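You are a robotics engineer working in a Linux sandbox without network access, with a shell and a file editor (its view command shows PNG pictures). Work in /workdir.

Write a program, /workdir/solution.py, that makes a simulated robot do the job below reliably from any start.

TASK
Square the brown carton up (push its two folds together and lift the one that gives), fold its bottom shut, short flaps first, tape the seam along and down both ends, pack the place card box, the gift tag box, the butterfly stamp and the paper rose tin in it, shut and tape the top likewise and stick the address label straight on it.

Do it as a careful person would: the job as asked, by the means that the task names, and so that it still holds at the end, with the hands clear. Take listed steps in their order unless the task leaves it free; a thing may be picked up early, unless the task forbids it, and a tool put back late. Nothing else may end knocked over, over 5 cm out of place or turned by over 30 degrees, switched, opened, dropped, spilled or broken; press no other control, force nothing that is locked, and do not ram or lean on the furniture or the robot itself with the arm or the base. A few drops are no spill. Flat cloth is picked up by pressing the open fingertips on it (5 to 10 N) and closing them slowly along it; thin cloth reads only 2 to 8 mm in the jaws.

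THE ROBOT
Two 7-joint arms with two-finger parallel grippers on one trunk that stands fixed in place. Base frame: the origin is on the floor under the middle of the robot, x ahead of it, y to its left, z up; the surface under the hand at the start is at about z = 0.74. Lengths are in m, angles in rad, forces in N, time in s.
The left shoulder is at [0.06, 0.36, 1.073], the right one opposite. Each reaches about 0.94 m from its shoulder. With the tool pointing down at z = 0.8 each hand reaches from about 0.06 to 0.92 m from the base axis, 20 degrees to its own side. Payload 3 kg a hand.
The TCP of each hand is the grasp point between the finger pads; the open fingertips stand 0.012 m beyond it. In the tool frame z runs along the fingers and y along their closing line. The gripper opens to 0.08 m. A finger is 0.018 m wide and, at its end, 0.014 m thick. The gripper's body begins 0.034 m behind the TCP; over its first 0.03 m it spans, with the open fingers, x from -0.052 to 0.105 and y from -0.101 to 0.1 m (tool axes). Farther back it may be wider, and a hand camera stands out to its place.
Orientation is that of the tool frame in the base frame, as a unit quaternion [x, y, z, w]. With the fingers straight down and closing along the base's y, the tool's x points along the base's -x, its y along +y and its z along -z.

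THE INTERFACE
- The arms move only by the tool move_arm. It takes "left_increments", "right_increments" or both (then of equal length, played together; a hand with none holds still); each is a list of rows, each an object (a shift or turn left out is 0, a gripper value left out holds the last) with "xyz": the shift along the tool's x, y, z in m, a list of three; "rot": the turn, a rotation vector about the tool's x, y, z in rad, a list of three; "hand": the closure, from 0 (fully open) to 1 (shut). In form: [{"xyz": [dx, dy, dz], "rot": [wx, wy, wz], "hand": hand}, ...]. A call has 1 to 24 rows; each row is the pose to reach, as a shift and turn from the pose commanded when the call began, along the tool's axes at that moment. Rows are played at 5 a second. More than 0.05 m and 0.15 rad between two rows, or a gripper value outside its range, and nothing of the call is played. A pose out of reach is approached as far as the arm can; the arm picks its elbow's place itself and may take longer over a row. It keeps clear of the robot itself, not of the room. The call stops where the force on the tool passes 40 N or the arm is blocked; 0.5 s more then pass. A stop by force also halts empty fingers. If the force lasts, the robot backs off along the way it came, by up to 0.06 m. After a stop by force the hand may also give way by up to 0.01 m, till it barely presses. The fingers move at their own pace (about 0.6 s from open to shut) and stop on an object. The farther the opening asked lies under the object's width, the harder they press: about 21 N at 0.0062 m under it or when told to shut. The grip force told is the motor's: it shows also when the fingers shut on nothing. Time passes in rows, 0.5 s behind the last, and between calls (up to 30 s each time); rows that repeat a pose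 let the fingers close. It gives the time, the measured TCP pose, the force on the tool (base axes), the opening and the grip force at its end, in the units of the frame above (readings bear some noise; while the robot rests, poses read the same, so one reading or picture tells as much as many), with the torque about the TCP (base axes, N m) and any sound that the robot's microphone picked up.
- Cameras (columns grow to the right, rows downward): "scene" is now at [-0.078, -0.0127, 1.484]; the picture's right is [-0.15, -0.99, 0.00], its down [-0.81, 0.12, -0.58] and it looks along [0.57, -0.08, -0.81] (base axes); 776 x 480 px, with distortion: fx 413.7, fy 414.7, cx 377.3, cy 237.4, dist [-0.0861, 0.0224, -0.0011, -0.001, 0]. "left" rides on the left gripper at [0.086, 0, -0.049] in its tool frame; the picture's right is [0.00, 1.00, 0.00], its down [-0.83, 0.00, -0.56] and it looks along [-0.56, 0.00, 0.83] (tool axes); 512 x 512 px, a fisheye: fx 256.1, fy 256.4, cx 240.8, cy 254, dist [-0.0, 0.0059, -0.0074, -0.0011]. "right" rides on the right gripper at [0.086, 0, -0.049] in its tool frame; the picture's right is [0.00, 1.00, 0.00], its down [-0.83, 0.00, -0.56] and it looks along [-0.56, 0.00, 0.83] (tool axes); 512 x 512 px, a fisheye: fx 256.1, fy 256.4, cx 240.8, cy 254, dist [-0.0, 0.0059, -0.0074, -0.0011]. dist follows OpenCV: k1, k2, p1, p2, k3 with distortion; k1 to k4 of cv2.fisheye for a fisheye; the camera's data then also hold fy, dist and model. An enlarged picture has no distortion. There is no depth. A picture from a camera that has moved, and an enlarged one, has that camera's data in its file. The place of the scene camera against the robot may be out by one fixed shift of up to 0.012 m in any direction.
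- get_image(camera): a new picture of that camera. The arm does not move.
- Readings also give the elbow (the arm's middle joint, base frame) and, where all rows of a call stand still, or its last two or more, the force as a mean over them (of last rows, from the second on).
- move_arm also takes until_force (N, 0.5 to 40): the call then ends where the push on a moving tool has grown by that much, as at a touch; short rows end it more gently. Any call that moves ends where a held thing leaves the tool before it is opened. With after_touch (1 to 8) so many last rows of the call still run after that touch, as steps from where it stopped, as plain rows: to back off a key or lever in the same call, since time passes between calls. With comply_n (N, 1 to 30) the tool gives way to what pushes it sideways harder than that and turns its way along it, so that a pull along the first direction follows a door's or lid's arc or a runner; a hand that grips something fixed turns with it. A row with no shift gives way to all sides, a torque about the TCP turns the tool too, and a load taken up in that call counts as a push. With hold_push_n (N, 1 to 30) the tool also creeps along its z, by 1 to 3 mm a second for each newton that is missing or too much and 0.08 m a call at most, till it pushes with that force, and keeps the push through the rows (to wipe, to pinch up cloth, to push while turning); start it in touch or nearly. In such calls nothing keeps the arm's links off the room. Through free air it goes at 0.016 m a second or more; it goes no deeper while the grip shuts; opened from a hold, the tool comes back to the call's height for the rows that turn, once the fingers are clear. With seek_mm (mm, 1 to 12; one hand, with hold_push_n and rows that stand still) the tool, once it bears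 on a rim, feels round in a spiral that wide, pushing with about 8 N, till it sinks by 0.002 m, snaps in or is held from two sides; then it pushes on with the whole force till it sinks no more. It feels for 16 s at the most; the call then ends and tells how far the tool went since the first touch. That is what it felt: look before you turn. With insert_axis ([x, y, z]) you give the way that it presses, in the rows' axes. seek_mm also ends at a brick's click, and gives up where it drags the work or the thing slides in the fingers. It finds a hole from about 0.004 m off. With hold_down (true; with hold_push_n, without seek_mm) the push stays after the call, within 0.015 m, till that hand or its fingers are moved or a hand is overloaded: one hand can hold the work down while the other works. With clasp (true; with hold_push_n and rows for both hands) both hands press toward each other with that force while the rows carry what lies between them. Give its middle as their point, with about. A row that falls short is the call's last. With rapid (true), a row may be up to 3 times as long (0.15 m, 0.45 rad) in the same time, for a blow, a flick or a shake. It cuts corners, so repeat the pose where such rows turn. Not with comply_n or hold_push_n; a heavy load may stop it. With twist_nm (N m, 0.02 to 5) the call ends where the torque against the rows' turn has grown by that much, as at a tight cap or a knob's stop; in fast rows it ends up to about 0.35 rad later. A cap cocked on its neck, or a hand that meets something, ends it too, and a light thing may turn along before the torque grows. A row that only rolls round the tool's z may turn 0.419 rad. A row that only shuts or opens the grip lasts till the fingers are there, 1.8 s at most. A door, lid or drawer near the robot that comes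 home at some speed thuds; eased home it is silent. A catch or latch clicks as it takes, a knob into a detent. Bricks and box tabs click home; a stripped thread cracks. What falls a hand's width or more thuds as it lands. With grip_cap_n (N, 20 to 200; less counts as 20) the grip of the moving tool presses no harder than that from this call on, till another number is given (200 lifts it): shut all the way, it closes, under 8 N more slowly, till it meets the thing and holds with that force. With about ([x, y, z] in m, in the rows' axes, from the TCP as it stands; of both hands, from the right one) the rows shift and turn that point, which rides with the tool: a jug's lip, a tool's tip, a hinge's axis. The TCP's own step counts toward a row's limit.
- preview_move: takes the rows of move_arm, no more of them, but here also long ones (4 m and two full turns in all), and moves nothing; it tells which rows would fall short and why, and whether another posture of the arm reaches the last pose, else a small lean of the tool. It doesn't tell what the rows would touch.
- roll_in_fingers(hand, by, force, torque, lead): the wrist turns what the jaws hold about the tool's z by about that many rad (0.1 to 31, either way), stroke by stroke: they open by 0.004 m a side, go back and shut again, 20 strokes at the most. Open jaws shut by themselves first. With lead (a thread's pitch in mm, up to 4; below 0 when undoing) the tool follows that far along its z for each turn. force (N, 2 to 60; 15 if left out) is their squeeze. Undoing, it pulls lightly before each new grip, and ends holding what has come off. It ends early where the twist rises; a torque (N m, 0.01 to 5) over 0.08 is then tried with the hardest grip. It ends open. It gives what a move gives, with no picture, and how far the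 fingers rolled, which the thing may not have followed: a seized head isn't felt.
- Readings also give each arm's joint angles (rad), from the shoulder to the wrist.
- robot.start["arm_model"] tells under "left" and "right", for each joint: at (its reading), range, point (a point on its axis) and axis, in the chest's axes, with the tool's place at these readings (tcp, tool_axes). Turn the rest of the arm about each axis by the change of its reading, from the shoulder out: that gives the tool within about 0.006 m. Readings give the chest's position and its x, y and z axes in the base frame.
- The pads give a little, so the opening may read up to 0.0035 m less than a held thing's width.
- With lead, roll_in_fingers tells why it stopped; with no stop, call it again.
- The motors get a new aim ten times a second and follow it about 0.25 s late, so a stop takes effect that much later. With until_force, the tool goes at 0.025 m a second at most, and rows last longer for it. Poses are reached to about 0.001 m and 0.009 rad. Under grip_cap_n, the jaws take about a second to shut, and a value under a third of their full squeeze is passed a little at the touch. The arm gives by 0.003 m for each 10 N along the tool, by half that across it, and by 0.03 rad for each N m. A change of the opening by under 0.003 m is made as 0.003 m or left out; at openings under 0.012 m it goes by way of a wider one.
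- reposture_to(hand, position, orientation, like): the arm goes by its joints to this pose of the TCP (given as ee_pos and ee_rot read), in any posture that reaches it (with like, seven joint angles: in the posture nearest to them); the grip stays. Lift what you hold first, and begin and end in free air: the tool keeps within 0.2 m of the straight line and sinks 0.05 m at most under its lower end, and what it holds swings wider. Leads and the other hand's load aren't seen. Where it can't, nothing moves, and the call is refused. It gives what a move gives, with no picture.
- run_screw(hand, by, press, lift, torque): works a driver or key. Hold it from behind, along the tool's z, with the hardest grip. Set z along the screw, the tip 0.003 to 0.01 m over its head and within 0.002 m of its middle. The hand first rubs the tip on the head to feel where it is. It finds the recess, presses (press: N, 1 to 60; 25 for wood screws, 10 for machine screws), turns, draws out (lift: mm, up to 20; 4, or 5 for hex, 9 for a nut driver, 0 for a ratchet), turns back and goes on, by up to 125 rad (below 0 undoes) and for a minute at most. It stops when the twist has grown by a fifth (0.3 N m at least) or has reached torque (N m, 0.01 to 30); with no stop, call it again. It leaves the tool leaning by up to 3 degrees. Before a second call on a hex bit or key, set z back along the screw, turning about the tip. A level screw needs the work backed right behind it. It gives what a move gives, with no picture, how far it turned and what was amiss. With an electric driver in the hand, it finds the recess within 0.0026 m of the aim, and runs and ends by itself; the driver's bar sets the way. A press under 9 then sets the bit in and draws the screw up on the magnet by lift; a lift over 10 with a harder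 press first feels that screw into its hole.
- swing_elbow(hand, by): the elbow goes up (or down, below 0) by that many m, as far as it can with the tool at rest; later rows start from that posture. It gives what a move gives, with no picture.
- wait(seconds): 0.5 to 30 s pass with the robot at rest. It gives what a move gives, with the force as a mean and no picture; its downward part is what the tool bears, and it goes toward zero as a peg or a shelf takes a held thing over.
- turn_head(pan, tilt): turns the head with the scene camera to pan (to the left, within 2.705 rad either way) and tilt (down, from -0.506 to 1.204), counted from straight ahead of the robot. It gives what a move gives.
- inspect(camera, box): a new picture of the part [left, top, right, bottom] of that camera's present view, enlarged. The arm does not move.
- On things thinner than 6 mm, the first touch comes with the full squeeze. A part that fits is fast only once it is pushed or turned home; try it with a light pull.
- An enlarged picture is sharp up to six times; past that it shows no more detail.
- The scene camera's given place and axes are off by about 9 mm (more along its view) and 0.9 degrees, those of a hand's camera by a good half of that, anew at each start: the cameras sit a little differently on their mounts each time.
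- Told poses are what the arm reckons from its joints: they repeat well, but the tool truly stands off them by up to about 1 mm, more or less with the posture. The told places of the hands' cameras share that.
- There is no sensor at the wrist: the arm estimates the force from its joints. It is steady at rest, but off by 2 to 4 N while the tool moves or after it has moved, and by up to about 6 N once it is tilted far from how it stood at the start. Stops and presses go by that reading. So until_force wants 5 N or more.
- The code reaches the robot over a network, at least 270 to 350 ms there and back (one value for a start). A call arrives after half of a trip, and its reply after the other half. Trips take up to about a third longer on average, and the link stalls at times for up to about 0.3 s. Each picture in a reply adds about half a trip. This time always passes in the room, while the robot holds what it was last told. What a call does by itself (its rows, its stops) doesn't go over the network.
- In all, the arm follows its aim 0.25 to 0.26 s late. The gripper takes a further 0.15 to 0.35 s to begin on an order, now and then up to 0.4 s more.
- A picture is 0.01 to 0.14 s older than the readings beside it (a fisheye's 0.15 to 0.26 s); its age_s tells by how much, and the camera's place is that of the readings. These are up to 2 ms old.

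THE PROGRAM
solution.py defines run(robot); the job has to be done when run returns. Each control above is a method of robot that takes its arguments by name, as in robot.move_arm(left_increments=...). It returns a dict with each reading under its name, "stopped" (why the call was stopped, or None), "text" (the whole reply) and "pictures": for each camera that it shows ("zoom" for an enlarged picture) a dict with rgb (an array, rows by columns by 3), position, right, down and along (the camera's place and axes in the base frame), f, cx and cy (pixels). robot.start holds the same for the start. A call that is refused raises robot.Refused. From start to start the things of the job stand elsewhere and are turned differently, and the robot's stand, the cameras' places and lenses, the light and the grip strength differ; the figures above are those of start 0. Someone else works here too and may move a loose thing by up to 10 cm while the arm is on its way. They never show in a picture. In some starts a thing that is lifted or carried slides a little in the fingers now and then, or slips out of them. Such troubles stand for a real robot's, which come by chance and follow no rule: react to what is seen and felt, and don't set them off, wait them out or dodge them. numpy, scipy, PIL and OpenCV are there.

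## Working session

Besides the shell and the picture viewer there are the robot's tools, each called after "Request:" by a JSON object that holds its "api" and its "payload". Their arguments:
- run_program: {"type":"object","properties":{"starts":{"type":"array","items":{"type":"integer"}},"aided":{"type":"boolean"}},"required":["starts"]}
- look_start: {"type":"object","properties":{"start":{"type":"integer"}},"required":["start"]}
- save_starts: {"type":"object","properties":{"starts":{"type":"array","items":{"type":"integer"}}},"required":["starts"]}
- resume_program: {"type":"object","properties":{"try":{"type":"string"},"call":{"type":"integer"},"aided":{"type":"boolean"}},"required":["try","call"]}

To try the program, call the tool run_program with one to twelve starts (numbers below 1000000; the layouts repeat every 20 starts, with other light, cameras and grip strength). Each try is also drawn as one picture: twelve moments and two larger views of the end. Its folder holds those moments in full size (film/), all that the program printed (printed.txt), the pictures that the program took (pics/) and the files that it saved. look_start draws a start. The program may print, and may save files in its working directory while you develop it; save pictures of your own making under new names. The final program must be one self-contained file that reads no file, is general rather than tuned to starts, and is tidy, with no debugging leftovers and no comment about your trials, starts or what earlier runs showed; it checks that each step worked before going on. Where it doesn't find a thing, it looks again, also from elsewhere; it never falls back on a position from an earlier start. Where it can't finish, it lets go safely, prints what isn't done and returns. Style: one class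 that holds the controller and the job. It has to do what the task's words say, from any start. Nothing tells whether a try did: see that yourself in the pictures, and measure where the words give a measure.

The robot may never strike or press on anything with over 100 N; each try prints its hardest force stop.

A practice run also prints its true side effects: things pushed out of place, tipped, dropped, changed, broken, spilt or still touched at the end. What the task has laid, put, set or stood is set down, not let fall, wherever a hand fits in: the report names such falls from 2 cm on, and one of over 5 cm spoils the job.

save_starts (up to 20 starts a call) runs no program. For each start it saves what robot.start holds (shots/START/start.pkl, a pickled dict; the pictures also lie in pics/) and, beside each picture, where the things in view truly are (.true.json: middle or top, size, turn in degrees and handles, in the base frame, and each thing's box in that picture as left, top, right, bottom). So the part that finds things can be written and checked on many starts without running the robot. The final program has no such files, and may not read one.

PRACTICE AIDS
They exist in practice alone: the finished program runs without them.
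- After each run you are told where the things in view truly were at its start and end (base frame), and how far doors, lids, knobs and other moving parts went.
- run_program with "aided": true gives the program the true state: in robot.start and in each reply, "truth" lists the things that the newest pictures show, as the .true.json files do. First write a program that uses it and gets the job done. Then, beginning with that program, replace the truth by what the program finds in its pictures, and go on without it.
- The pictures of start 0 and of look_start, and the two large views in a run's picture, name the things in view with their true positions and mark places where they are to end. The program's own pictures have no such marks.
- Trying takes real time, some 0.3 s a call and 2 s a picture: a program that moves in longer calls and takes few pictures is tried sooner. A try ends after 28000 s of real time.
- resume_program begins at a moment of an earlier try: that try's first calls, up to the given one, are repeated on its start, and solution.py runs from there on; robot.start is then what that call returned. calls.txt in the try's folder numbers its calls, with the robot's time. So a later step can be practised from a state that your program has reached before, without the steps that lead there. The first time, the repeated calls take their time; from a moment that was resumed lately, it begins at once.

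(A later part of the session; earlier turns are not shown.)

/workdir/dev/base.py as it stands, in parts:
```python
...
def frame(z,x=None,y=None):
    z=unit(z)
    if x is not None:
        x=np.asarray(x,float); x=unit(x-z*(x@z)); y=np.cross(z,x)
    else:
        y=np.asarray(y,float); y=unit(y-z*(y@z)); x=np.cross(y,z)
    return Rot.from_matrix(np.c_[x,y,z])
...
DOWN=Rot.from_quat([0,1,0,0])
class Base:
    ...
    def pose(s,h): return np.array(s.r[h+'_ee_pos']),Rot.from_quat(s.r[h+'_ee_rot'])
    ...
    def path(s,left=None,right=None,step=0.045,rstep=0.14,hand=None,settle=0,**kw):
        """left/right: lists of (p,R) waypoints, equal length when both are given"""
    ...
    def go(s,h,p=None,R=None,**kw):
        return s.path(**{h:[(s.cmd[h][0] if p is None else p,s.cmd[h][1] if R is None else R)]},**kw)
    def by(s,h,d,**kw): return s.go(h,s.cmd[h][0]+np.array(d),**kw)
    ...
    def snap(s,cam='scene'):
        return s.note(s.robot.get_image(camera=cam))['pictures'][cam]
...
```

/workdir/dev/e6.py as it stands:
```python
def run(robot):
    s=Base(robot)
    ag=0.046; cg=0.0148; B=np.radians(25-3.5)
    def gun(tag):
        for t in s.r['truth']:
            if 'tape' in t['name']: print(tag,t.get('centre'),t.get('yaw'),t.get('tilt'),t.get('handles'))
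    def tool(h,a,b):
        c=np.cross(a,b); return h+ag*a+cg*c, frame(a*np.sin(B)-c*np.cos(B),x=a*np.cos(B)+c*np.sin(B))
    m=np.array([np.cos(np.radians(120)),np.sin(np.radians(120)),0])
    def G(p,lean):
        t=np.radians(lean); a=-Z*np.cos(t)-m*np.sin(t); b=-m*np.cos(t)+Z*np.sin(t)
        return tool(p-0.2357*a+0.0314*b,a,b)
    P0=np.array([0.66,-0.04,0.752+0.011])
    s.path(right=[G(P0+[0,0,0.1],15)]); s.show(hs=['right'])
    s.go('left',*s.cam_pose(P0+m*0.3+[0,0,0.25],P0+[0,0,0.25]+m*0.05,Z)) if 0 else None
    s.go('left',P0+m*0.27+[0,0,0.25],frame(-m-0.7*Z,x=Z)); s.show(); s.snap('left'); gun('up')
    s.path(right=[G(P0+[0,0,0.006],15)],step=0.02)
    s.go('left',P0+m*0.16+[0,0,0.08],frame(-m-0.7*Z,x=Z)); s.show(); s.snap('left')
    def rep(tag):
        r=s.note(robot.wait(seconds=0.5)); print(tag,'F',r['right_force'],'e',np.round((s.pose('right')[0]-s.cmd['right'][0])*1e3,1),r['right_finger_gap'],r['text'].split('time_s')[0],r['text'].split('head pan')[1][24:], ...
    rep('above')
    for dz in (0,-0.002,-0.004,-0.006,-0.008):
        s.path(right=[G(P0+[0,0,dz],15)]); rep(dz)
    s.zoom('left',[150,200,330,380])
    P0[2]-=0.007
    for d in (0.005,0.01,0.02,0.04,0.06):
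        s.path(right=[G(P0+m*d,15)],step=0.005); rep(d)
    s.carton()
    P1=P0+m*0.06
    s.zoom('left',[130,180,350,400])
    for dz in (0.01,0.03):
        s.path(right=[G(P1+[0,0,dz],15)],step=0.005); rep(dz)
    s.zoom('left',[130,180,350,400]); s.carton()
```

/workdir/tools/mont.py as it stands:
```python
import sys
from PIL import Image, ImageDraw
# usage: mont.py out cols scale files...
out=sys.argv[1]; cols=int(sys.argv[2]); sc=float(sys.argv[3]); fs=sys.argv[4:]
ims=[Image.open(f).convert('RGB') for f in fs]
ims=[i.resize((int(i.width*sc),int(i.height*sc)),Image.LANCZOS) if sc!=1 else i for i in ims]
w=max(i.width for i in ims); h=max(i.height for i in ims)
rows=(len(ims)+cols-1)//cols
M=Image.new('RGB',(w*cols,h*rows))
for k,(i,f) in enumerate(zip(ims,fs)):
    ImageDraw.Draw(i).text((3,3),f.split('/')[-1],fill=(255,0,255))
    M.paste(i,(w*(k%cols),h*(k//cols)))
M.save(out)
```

Request:
{"api": "resume_program", "payload": {"try": "011_start3", "call": 8, "aided": true}}

```text
start 3: the program ran to its end; ended at 64 s after 34 calls; force stops 1, the hardest at 40 N; side effects: oc gun is still touched; picture: runs/012_start3/film.png
truly, at the start (base frame, m): brown carton middle [0.606, 0.066, 0.742], turned -86.0 degrees; place card box middle [0.649, 0.363, 0.762], turned 68.0 degrees; brown carton inside top [0.562, 0.063, 0.818], turned -86.0 degrees; gift tag box middle [0.681, 0.451, 0.76], turned 68.0 degrees; butterfly stamp middle [0.771, 0.313, 0.759], turned 73.0 degrees; paper rose tin middle [0.806, 0.401, 0.762], turned 68.0 degrees; address label middle [0.58, -0.53, 0.815], turned -54.0 degrees; brown carton back bottom flap middle [0.528, -0.089, 0.751], turned to 0.0 degrees (shut 90.0, open 0.0); brown carton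 back wall middle [0.616, -0.083, 0.751], turned to 178.0 degrees (shut 90.0, open 0.0); brown carton front bottom flap middle [0.518, 0.06, 0.742], turned to 0.0 degrees (shut 90.0, open 0.0); brown carton back top flap middle [0.705, -0.078, 0.751], turned to 0.0 degrees (shut 90.0, open 0.0); brown carton left bottom flap middle [0.519, 0.095, 0.748], turned to 0.0 degrees (shut 90.0, open 0.0); brown carton left wall middle [0.604, 0.101, 0.748], turned to 2.0 degrees (shut 90.0, open 0.0); red parcel tape gun middle [0.657, -0.336, 0.769], turned 0.0 degrees; brown carton front top flap middle [0.695, 0.072, 0.742], turned to 0.0 degrees (shut 90.0, open 0.0); brown carton left top flap middle [0.689, 0.107, 0.748], turned to 0.0 degrees (shut 90.0, open 0.0)
truly, at the end (base frame, m): place card box middle [0.649, 0.363, 0.762], turned 68.0 degrees; brown carton inside top [0.562, 0.063, 0.818], turned -86.0 degrees; gift tag box middle [0.681, 0.451, 0.76], turned 68.0 degrees; butterfly stamp middle [0.771, 0.313, 0.759], turned 73.0 degrees; paper rose tin middle [0.806, 0.401, 0.762], turned 68.0 degrees; address label middle [0.58, -0.53, 0.815], turned -54.0 degrees; red parcel tape gun middle [0.641, 0.007, 0.94], turned -31.0 degrees; brown carton left wall middle [0.604, 0.101, 0.748], turned to 2.0 degrees (shut 90.0, open 0.0); brown carton left bottom flap middle [0.519, 0.095, 0.748], turned to 0.0 degrees (shut 90.0, open 0.0); brown carton front bottom flap middle [0.518, 0.06, 0.742], turned to -0.0 degrees (shut 90.0, open 0.0); brown carton left top flap middle [0.689, 0.107, 0.748], turned to 0.0 degrees (shut 90.0, open 0.0); brown carton front top flap middle [0.695, 0.072, 0.742], turned to 0.1 degrees (shut 90.0, open 0.0); brown carton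 back wall middle [0.616, -0.083, 0.751], turned to 178.0 degrees (shut 90.0, open 0.0); brown carton back bottom flap middle [0.528, -0.089, 0.751], turned to 0.0 degrees (shut 90.0, open 0.0); brown carton back top flap middle [0.705, -0.077, 0.751], turned to 0.4 degrees (shut 90.0, open 0.0); order board middle [0.724, 0.383, 0.743], turned 68.0 degrees
truly, parts that move: brown carton back bottom flap turns from 90 (shut) to 0 (open) degrees: 0 at the start, 0 to 0 on the way, 0 at the end; brown carton back wall turns from 90 (shut) to 0 (open) degrees: 178 at the start, 178 to 178 on the way, 178 at the end; brown carton front bottom flap turns from 90 (shut) to 0 (open) degrees: 0 at the start, 0 to 0 on the way, -0 at the end; brown carton back top flap turns from 90 (shut) to 0 (open) degrees: 0 at the start, 0 to 0.4 on the way, 0.4 at the end; brown carton left bottom flap turns from 90 (shut) to 0 (open) degrees: 0 at the start, 0 to 0 on the way, 0 at the end; brown carton left wall turns from 90 (shut) to 0 (open) degrees: 2 at the start, 2 to 2 on the way, 2 at the end; brown carton front top flap turns from 90 (shut) to 0 (open) degrees: 0 at the start, 0 to 0.1 on the way, 0.1 at the end; brown carton left top flap turns from 90 (shut) to 0 (open) degrees: 0 at the start, 0 to 0 on the way, 0 at the end
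 p [ 0.6362 -0.0313  1.0567] e [-1.6 -0.2  2.3] F [1.1, -0.6, -4.4] gap 0.0218 q [ 1.76  0.58 -1.27  2.02  2.85  0.3  -2.59]
up [0.669, -0.045, 1.017] -32.0 97 [[0.637, -0.016, 1.102]]
 l t 30.9 p [0.5797 0.0988 0.8445] e [-0.3  0.2  1.5] F [-1.3, -1.4, -0.2] gap 0.08 q [-0.24  0.53  0.65  2.2   2.11  0.39  0.3 ]
 r t 30.9 p [ 0.6376 -0.031   0.9627] e [-0.2  0.1  2.3] F [2.3, 0.9, -4.6] gap 0.0218 q [ 1.84  1.2  -1.34  2.1   2.86  0.55 -2.02]
above F [2.3, 0.9, -4.6] e [-0.2  0.1  2.3] 0.0218  tops so far: 1, the hardest at 40 N [0.67, -0.045, 0.923] -32.0 97 [[0.638, -0.015, 1.007]]
0 F [0.4, 0.5, -5.5] e [-0.2  0.4  3.2] 0.0218  tops so far: 1, the hardest at 40 N [0.67, -0.044, 0.917] -32.0 97 [[0.639, -0.015, 1.002]]
-0.002 F [0.8, 0.5, -4.7] e [0.2 0.6 2.8] 0.0218  tops so far: 1, the hardest at 40 N [0.671, -0.044, 0.915] -32.0 97 [[0.639, -0.015, 1.0]]
-0.004 F [0.0, -0.9, 0.8] e [-0.4  0.5  4.4] 0.0218  tops so far: 1, the hardest at 40 N [0.67, -0.044, 0.915] -32.0 98 [[0.638, -0.015, 1.0]]
-0.006 F [0.2, -0.2, 5.3] e [-0.7  0.1  6.1] 0.0218  tops so far: 1, the hardest at 40 N [0.67, -0.045, 0.915] -31.0 98 [[0.638, -0.016, 0.999]]
-0.008 F [-0.8, 0.1, 9.9] e [-1.2  0.1  7.9] 0.0218  tops so far: 1, the hardest at 40 N [0.67, -0.045, 0.915] -31.0 98 [[0.637, -0.016, 0.999]]
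0.005 F [0.8, -2.4, 7.6] e [-0.5 -0.5  6.6] 0.0218  tops so far: 1, the hardest at 40 N [0.668, -0.042, 0.915] -32.0 98 [[0.635, -0.012, 0.999]]
0.01 F [1.4, -2.7, 6.5] e [-0.4 -0.5  6.6] 0.0218  tops so far: 1, the hardest at 40 N [0.666, -0.037, 0.915] -32.0 98 [[0.633, -0.007, 0.999]]
0.02 F [1.9, -2.6, 8.2] e [ 0.  -1.1  6.3] 0.0218  tops so far: 1, the hardest at 40 N [0.662, -0.029, 0.915] -31.0 99 [[0.628, 0.001, 0.999]]
0.04 F [1.5, -2.0, 8.2] e [-0.5 -1.3  6.3] 0.0218  tops so far: 1, the hardest at 40 N [0.651, -0.012, 0.915] -30.0 99 [[0.617, 0.018, 0.999]]
0.06 F [1.5, -1.7, 9.6] e [-0.7 -1.1  6.4] 0.0218  tops so far: 1, the hardest at 40 N [0.641, 0.006, 0.915] -30.0 99 [[0.607, 0.035, 0.998]]
 t 57.5 C [0.606, 0.066, 0.742] yaw -86.0 tilt 0 | bbf 0 | btf 0.4 | bw 178 | fbf -0 | ftf 0.1 | lbf 0 | ltf 0 | lw 2
0.01 F [1.4, -0.6, -4.7] e [-0.3  0.5  1.7] 0.0218  tops so far: 1, the hardest at 40 N [0.641, 0.008, 0.919] -31.0 98 [[0.608, 0.037, 1.004]]
0.03 F [0.5, 0.5, -3.1] e [-0.5 -0.   2.1] 0.0218  tops so far: 1, the hardest at 40 N [0.641, 0.007, 0.94] -31.0 98 [[0.608, 0.036, 1.024]]
 t 63.2 bbf 0 | btf 0.4 | bw 178 | fbf -0 | ftf 0.1 | lbf 0 | ltf 0 | lw 2
```

```bash
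cd /workdir; python3 tools/mont.py /tmp/a.png 3 1 $(ls runs/012_start3/pics/*.png | tail -5)
```

```text
(no output)
```

View /tmp/a.png

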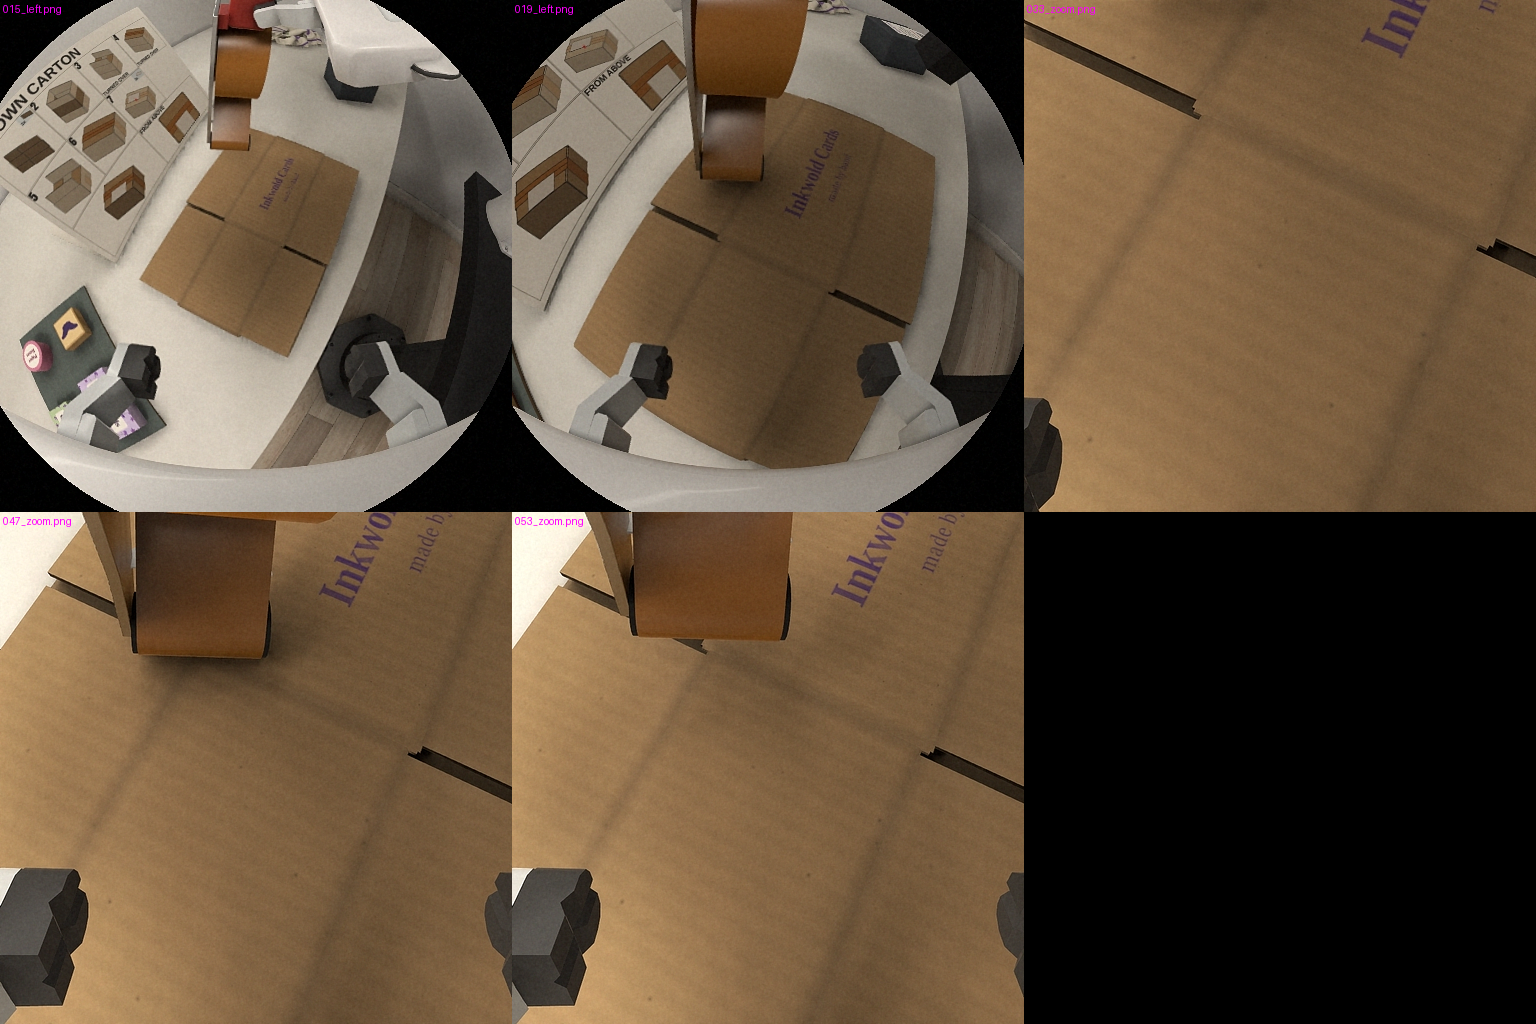

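```bash
cd /workdir; sed -i 's/B=np.radians(25-3.5)/B=np.radians(25+3.8)/; s/P0=np.array(\[0.66,-0.04/P0=np.array([0.635,-0.04/; s/\[150,200,330,380\]/[130,100,330,300]/; s/\[130,180,350,400\]/[130,100,350,320]/g' dev/e6.py; cat dev/base.py dev/e6.py > solution.py
```

```text
(no output)
```

Request:
{"api": "resume_program", "payload": {"try": "011_start3", "call": 8, "aided": true}}

```text
start 3: the program ran to its end; ended at 64 s after 34 calls; force stops 0; side effects: oc gun is still touched; picture: runs/013_start3/film.png
truly, at the start (base frame, m): brown carton middle [0.606, 0.066, 0.742], turned -86.0 degrees; place card box middle [0.649, 0.363, 0.762], turned 68.0 degrees; brown carton inside top [0.562, 0.063, 0.818], turned -86.0 degrees; gift tag box middle [0.681, 0.451, 0.76], turned 68.0 degrees; butterfly stamp middle [0.771, 0.313, 0.759], turned 73.0 degrees; paper rose tin middle [0.806, 0.401, 0.762], turned 68.0 degrees; address label middle [0.58, -0.53, 0.815], turned -54.0 degrees; brown carton back bottom flap middle [0.528, -0.089, 0.751], turned to 0.0 degrees (shut 90.0, open 0.0); brown carton back wall middle [0.616, -0.083, 0.751], turned to 178.0 degrees (shut 90.0, open 0.0); brown carton front bottom flap middle [0.518, 0.06, 0.742], turned to 0.0 degrees (shut 90.0, open 0.0); brown carton back top flap middle [0.705, -0.078, 0.751], turned to 0.0 degrees (shut 90.0, open 0.0); brown carton left bottom flap middle [0.519, 0.095, 0.748], turned to 0.0 degrees (shut 90.0, open 0.0); brown carton left wall middle [0.604, 0.101, 0.748], turned to 2.0 degrees (shut 90.0, open 0.0); red parcel tape gun middle [0.657, -0.336, 0.769], turned 0.0 degrees; brown carton front top flap middle [0.695, 0.072, 0.742], turned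 to 0.0 degrees (shut 90.0, open 0.0); brown carton left top flap middle [0.689, 0.107, 0.748], turned to 0.0 degrees (shut 90.0, open 0.0)
truly, at the end (base frame, m): brown carton middle [0.606, 0.066, 0.742], turned -86.0 degrees; place card box middle [0.649, 0.363, 0.762], turned 68.0 degrees; brown carton inside top [0.562, 0.063, 0.818], turned -86.0 degrees; gift tag box middle [0.681, 0.451, 0.76], turned 68.0 degrees; butterfly stamp middle [0.771, 0.313, 0.759], turned 73.0 degrees; paper rose tin middle [0.806, 0.401, 0.762], turned 68.0 degrees; address label middle [0.58, -0.53, 0.815], turned -54.0 degrees; red parcel tape gun middle [0.61, 0.004, 0.937], turned -59.0 degrees; brown carton left bottom flap middle [0.519, 0.095, 0.748], turned to 0.0 degrees (shut 90.0, open 0.0); brown carton left wall middle [0.604, 0.101, 0.748], turned to 2.0 degrees (shut 90.0, open 0.0); brown carton front bottom flap middle [0.518, 0.06, 0.742], turned to 0.1 degrees (shut 90.0, open 0.0); brown carton left top flap middle [0.689, 0.107, 0.748], turned to 0.0 degrees (shut 90.0, open 0.0); brown carton front top flap middle [0.695, 0.072, 0.742], turned to 0.1 degrees (shut 90.0, open 0.0); brown carton back bottom flap middle [0.528, -0.089, 0.751], turned to 0.0 degrees (shut 90.0, open 0.0); brown carton back wall middle [0.616, -0.083, 0.751], turned to 178.0 degrees (shut 90.0, open 0.0); brown carton back top flap middle [0.705, -0.078, 0.751], turned to 0.0 degrees (shut 90.0, open 0.0)
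truly, parts that move: brown carton back bottom flap turns from 90 (shut) to 0 (open) degrees: 0 at the start, 0 to 0 on the way, 0 at the end; brown carton back wall turns from 90 (shut) to 0 (open) degrees: 178 at the start, 178 to 178 on the way, 178 at the end; brown carton front bottom flap turns from 90 (shut) to 0 (open) degrees: 0 at the start, 0 to 0.1 on the way, 0.1 at the end; brown carton back top flap turns from 90 (shut) to 0 (open) degrees: 0 at the start, 0 to 0 on the way, 0 at the end; brown carton left bottom flap turns from 90 (shut) to 0 (open) degrees: 0 at the start, 0 to 0 on the way, 0 at the end; brown carton left wall turns from 90 (shut) to 0 (open) degrees: 2 at the start, 2 to 2 on the way, 2 at the end; brown carton front top flap turns from 90 (shut) to 0 (open) degrees: 0 at the start, 0 to 0.1 on the way, 0.1 at the end; brown carton left top flap turns from 90 (shut) to 0 (open) degrees: 0 at the start, 0 to 0 on the way, 0 at the end
0.6  1.9] F [2.0, -1.8, -4.0] gap 0.0218 q [ 1.74  0.45 -1.2   2.    2.85  0.1  -2.69]
up [0.639, -0.049, 1.014] -58.0 90 [[0.618, -0.014, 1.1]]
 l t 31.4 p [0.5544 0.0985 0.8434] e [-0.6 -0.1  0.4] F [0.4, -1.2, 0.4] gap 0.08 q [-0.28  0.5   0.69  2.26  2.19  0.41  0.22]
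 r t 31.4 p [ 0.6128 -0.0313  0.9629] e [ 0.  -0.2  2.5] F [0.2, 0.9, -5.2] gap 0.0218 q [ 1.78  0.84 -1.22  2.08  2.8   0.34 -2.3 ]
above F [-0.5, 0.7, -5.9] e [-0.6  0.6  2.4] 0.0218  tops so far: 1, the hardest at 40 N [0.64, -0.048, 0.921] -58.0 90 [[0.619, -0.013, 1.006]]
0 F [1.2, -1.0, -4.5] e [0.  0.4 2.6] 0.0218  tops so far: 1, the hardest at 40 N [0.641, -0.048, 0.914] -58.0 90 [[0.619, -0.013, 1.0]]
-0.002 F [1.4, -0.3, 1.1] e [-0.8  0.9  4.2] 0.0218  tops so far: 1, the hardest at 40 N [0.64, -0.047, 0.914] -58.0 91 [[0.618, -0.012, 1.0]]
-0.004 F [0.7, 0.6, 7.7] e [-1.  -0.2  5.9] 0.0218  tops so far: 1, the hardest at 40 N [0.64, -0.048, 0.914] -57.0 91 [[0.618, -0.013, 1.0]]
-0.006 F [0.3, 0.6, 13.0] e [-1.2 -0.1  7.8] 0.0218  tops so far: 1, the hardest at 40 N [0.64, -0.048, 0.914] -57.0 91 [[0.618, -0.013, 1.0]]
-0.008 F [-0.3, 0.2, 18.6] e [-1.   0.5 10. ] 0.0218  tops so far: 1, the hardest at 40 N [0.64, -0.048, 0.914] -57.0 91 [[0.618, -0.013, 1.0]]
0.005 F [1.6, -0.9, 16.1] e [-0.6 -0.8  8.5] 0.0218  tops so far: 1, the hardest at 40 N [0.638, -0.045, 0.914] -57.0 91 [[0.616, -0.009, 0.999]]
0.01 F [2.1, -1.8, 13.4] e [-0.1 -0.9  8. ] 0.0218  tops so far: 1, the hardest at 40 N [0.636, -0.042, 0.914] -57.0 91 [[0.613, -0.004, 0.999]]
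0.02 F [0.9, -0.7, 13.3] e [-0.1 -1.7  8.2] 0.0218  tops so far: 1, the hardest at 40 N [0.631, -0.033, 0.914] -58.0 91 [[0.608, 0.004, 0.999]]
0.04 F [0.6, -3.7, 13.6] e [-0.5 -1.4  8.1] 0.0218  tops so far: 1, the hardest at 40 N [0.621, -0.016, 0.914] -58.0 91 [[0.598, 0.021, 0.999]]
0.06 F [0.4, -3.0, 15.9] e [-0.5 -1.5  8. ] 0.0218  tops so far: 1, the hardest at 40 N [0.611, 0.001, 0.914] -58.0 91 [[0.588, 0.039, 0.999]]
 t 57.9 C [0.606, 0.066, 0.742] yaw -86.0 tilt 0 | bbf 0 | bw 178 | fbf 0.1 | ftf 0.1 | lbf 0 | ltf 0 | lw 2 | rbf -0
0.01 F [1.4, 1.5, -4.0] e [-0.5  0.4  1.9] 0.0218  tops so far: 1, the hardest at 40 N [0.61, 0.004, 0.917] -59.0 90 [[0.589, 0.039, 1.003]]
0.03 F [0.3, 0.5, -4.7] e [-0.6  0.2  2.1] 0.0218  tops so far: 1, the hardest at 40 N [0.61, 0.004, 0.937] -59.0 90 [[0.589, 0.039, 1.023]]
 t 63.7 C [0.606, 0.066, 0.742] yaw -86.0 tilt 0 | bbf 0 | bw 178 | fbf 0.1 | ftf 0.1 | lbf 0 | ltf 0 | lw 2 | rbf -0
```

```bash
cd /workdir; python3 tools/mont.py /tmp/a.png 3 1 $(ls $(ls -d runs/* | tail -1)/pics/*.png | tail -3)
```

```text
(no output)
```

View /tmp/a.png

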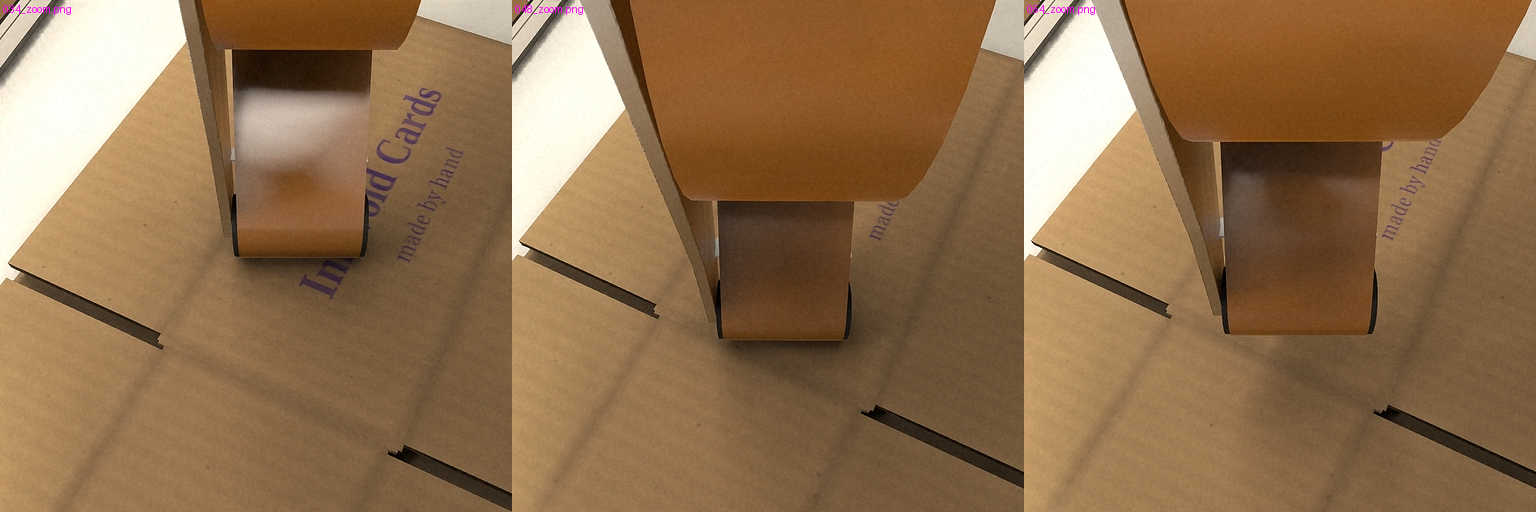

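```bash
cd /workdir; cat > dev/e6.py <<'EOF'
def run(robot):
    s=Base(robot)
    ag=0.046; cg=0.0148; B=np.radians(28.8)
    def tool(h,a,b):
        c=np.cross(a,b); return h+ag*a+cg*c, frame(a*np.sin(B)-c*np.cos(B),x=a*np.cos(B)+c*np.sin(B))
    m=np.array([np.cos(np.radians(120)),np.sin(np.radians(120)),0])
    def G(p,lean):
        t=np.radians(lean); a=-Z*np.cos(t)-m*np.sin(t); b=-m*np.cos(t)+Z*np.sin(t)
        return tool(p-0.2357*a+0.0314*b,a,b)
    def rep(tag):
        r=s.r; print(tag,'F',r['right_force'],'e',np.round((s.pose('right')[0]-s.cmd['right'][0])*1e3,1),r['text'].split('head pan')[1][24:-30])
    s.go('left',[0.5,0.45,1.1],DOWN)
    s.path(right=[G(np.array([0.635,-0.04,0.86]),15)])
    for P0,lean in (([0.635,-0.07,0.763],45),([0.635,-0.07,0.763],0),([0.635,-0.07,0.763],-20),([0.62,0.06,0.761],25),([0.70,-0.33,0.751],30)):
        P0=np.array(P0)
        s.path(right=[G(P0+[0,0,0.04],lean),G(P0+[0,0,0.003],lean)],step=0.03); rep('above')
        s.path(right=[G(P0+[0,0,-0.005],lean)],step=0.002,settle=4); rep('press')
        s.path(right=[G(P0+m*0.05+[0,0,-0.005],lean)],step=0.005); rep('roll')
        s.path(right=[G(P0+m*0.06+[0,0,0.05],lean)],step=0.01); rep('up')
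    s.by('right',[0,-0.15,0.1]); s.snap('scene'); s.snap('left')
EOF
cat dev/base.py dev/e6.py > solution.py
```

```text
(no output)
```

Request:
{"api": "resume_program", "payload": {"try": "011_start3", "call": 8, "aided": true}}

```text
start 3: the program ran to its end; ended at 77 s after 25 calls; force stops 0; side effects: oc gun is still touched; picture: runs/014_start3/film.png
truly, at the start (base frame, m): brown carton middle [0.606, 0.066, 0.742], turned -86.0 degrees; place card box middle [0.649, 0.363, 0.762], turned 68.0 degrees; brown carton inside top [0.562, 0.063, 0.818], turned -86.0 degrees; gift tag box middle [0.681, 0.451, 0.76], turned 68.0 degrees; butterfly stamp middle [0.771, 0.313, 0.759], turned 73.0 degrees; paper rose tin middle [0.806, 0.401, 0.762], turned 68.0 degrees; address label middle [0.58, -0.53, 0.815], turned -54.0 degrees; brown carton back bottom flap middle [0.528, -0.089, 0.751], turned to 0.0 degrees (shut 90.0, open 0.0); brown carton back wall middle [0.616, -0.083, 0.751], turned to 178.0 degrees (shut 90.0, open 0.0); brown carton front bottom flap middle [0.518, 0.06, 0.742], turned to 0.0 degrees (shut 90.0, open 0.0); brown carton back top flap middle [0.705, -0.078, 0.751], turned to 0.0 degrees (shut 90.0, open 0.0); brown carton left bottom flap middle [0.519, 0.095, 0.748], turned to 0.0 degrees (shut 90.0, open 0.0); brown carton left wall middle [0.604, 0.101, 0.748], turned to 2.0 degrees (shut 90.0, open 0.0); red parcel tape gun middle [0.657, -0.336, 0.769], turned 0.0 degrees; brown carton front top flap middle [0.695, 0.072, 0.742], turned to 0.0 degrees (shut 90.0, open 0.0); brown carton left top flap middle [0.689, 0.107, 0.748], turned to 0.0 degrees (shut 90.0, open 0.0)
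truly, at the end (base frame, m): brown carton middle [0.606, 0.066, 0.742], turned -86.0 degrees; place card box middle [0.649, 0.363, 0.762], turned 68.0 degrees; brown carton inside top [0.562, 0.063, 0.818], turned -86.0 degrees; gift tag box middle [0.681, 0.451, 0.76], turned 68.0 degrees; butterfly stamp middle [0.771, 0.313, 0.759], turned 73.0 degrees; paper rose tin middle [0.806, 0.401, 0.762], turned 68.0 degrees; address label middle [0.58, -0.53, 0.815], turned -54.0 degrees; red parcel tape gun middle [0.657, -0.401, 1.049], turned -55.0 degrees; label feeder middle [0.601, -0.514, 0.777], turned -54.0 degrees; brown carton right wall middle [0.619, -0.119, 0.744], turned to 2.0 degrees (shut 90.0, open 0.0); order board middle [0.724, 0.383, 0.743], turned 68.0 degrees; brown carton right top flap middle [0.704, -0.113, 0.744], turned to 0.0 degrees (shut 90.0, open 0.0); brown carton back wall middle [0.616, -0.083, 0.751], turned to 178.0 degrees (shut 90.0, open 0.0); brown carton back bottom flap middle [0.528, -0.089, 0.751], turned to 0.0 degrees (shut 90.0, open 0.0)
truly, parts that move: brown carton back bottom flap turns from 90 (shut) to 0 (open) degrees: 0 at the start, 0 to 0 on the way, 0 at the end; brown carton back wall turns from 90 (shut) to 0 (open) degrees: 178 at the start, 178 to 178 on the way, 178 at the end; brown carton front bottom flap turns from 90 (shut) to 0 (open) degrees: 0 at the start, 0 to 0 on the way, 0 at the end; brown carton back top flap turns from 90 (shut) to 0 (open) degrees: 0 at the start, 0 to 0 on the way, 0 at the end; brown carton left bottom flap turns from 90 (shut) to 0 (open) degrees: 0 at the start, 0 to 0 on the way, 0 at the end; brown carton left wall turns from 90 (shut) to 0 (open) degrees: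 2 at the start, 2 to 2 on the way, 2 at the end; brown carton front top flap turns from 90 (shut) to 0 (open) degrees: 0 at the start, 0 to 0 on the way, 0 at the end; brown carton left top flap turns from 90 (shut) to 0 (open) degrees: 0 at the start, 0 to 0 on the way, 0 at the end
above F [0.3, -0.5, -4.9] e [-0.1  0.6  1.8] tops 
press F [-1.0, 0.0, 2.9] e [-0.8 -0.   4.1] tops 
roll F [-1.8, -0.1, 2.1] e [-0.4 -0.2  4. ] tops 
up F [-0.6, 0.3, -5.8] e [-0.8  0.6  2. ] tops 
above F [1.4, 0.4, -5.8] e [-0.6  0.6  1.9] tops 
press F [-0.2, -1.8, 4.2] e [ 0.3 -0.8  5.5] tops 
roll F [0.8, -1.0, 9.0] e [-0.1 -0.2  6.3] tops 
up F [0.2, -1.5, -5.4] e [-1.3 -0.5  2. ] tops 
above F [1.7, -0.3, -3.7] e [0.2 0.5 2.1] tops 
press F [2.6, 0.5, 1.2] e [ 0.  -0.2  3.6] tops 
roll F [0.8, -0.1, 2.9] e [-0.5  0.4  3.8] tops 
up F [0.5, 0.8, -2.0] e [-1.1  0.3  2.2] tops 
above F [-0.6, -0.6, -4.3] e [-1.2  0.3  2.2] tops 
press F [-1.6, 1.1, 10.5] e [-1.4  1.1  7.8] tops 
roll F [1.3, -1.5, 3.8] e [-0.5 -0.7  5.6] tops 
up F [0.0, 1.1, -5.0] e [-1.  -0.5  1.9] tops 
above F [1.6, -0.1, -5.4] e [ 0.  -0.4  1.1] tops 
press F [0.0, 0.7, 9.6] e [-0.2  0.6  5.6] tops 
roll F [2.1, -1.7, 5.6] e [ 0.1 -0.4  4.5] tops 
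up F [0.6, 0.4, -5.9] e [-0.6  0.1  1.6] tops
```

```bash
cd /workdir; R=$(ls -d runs/* | tail -1); python3 tools/mont.py /tmp/a.png 2 1 $(ls $R/pics/*.png | tail -2)
```

```text
(no output)
```

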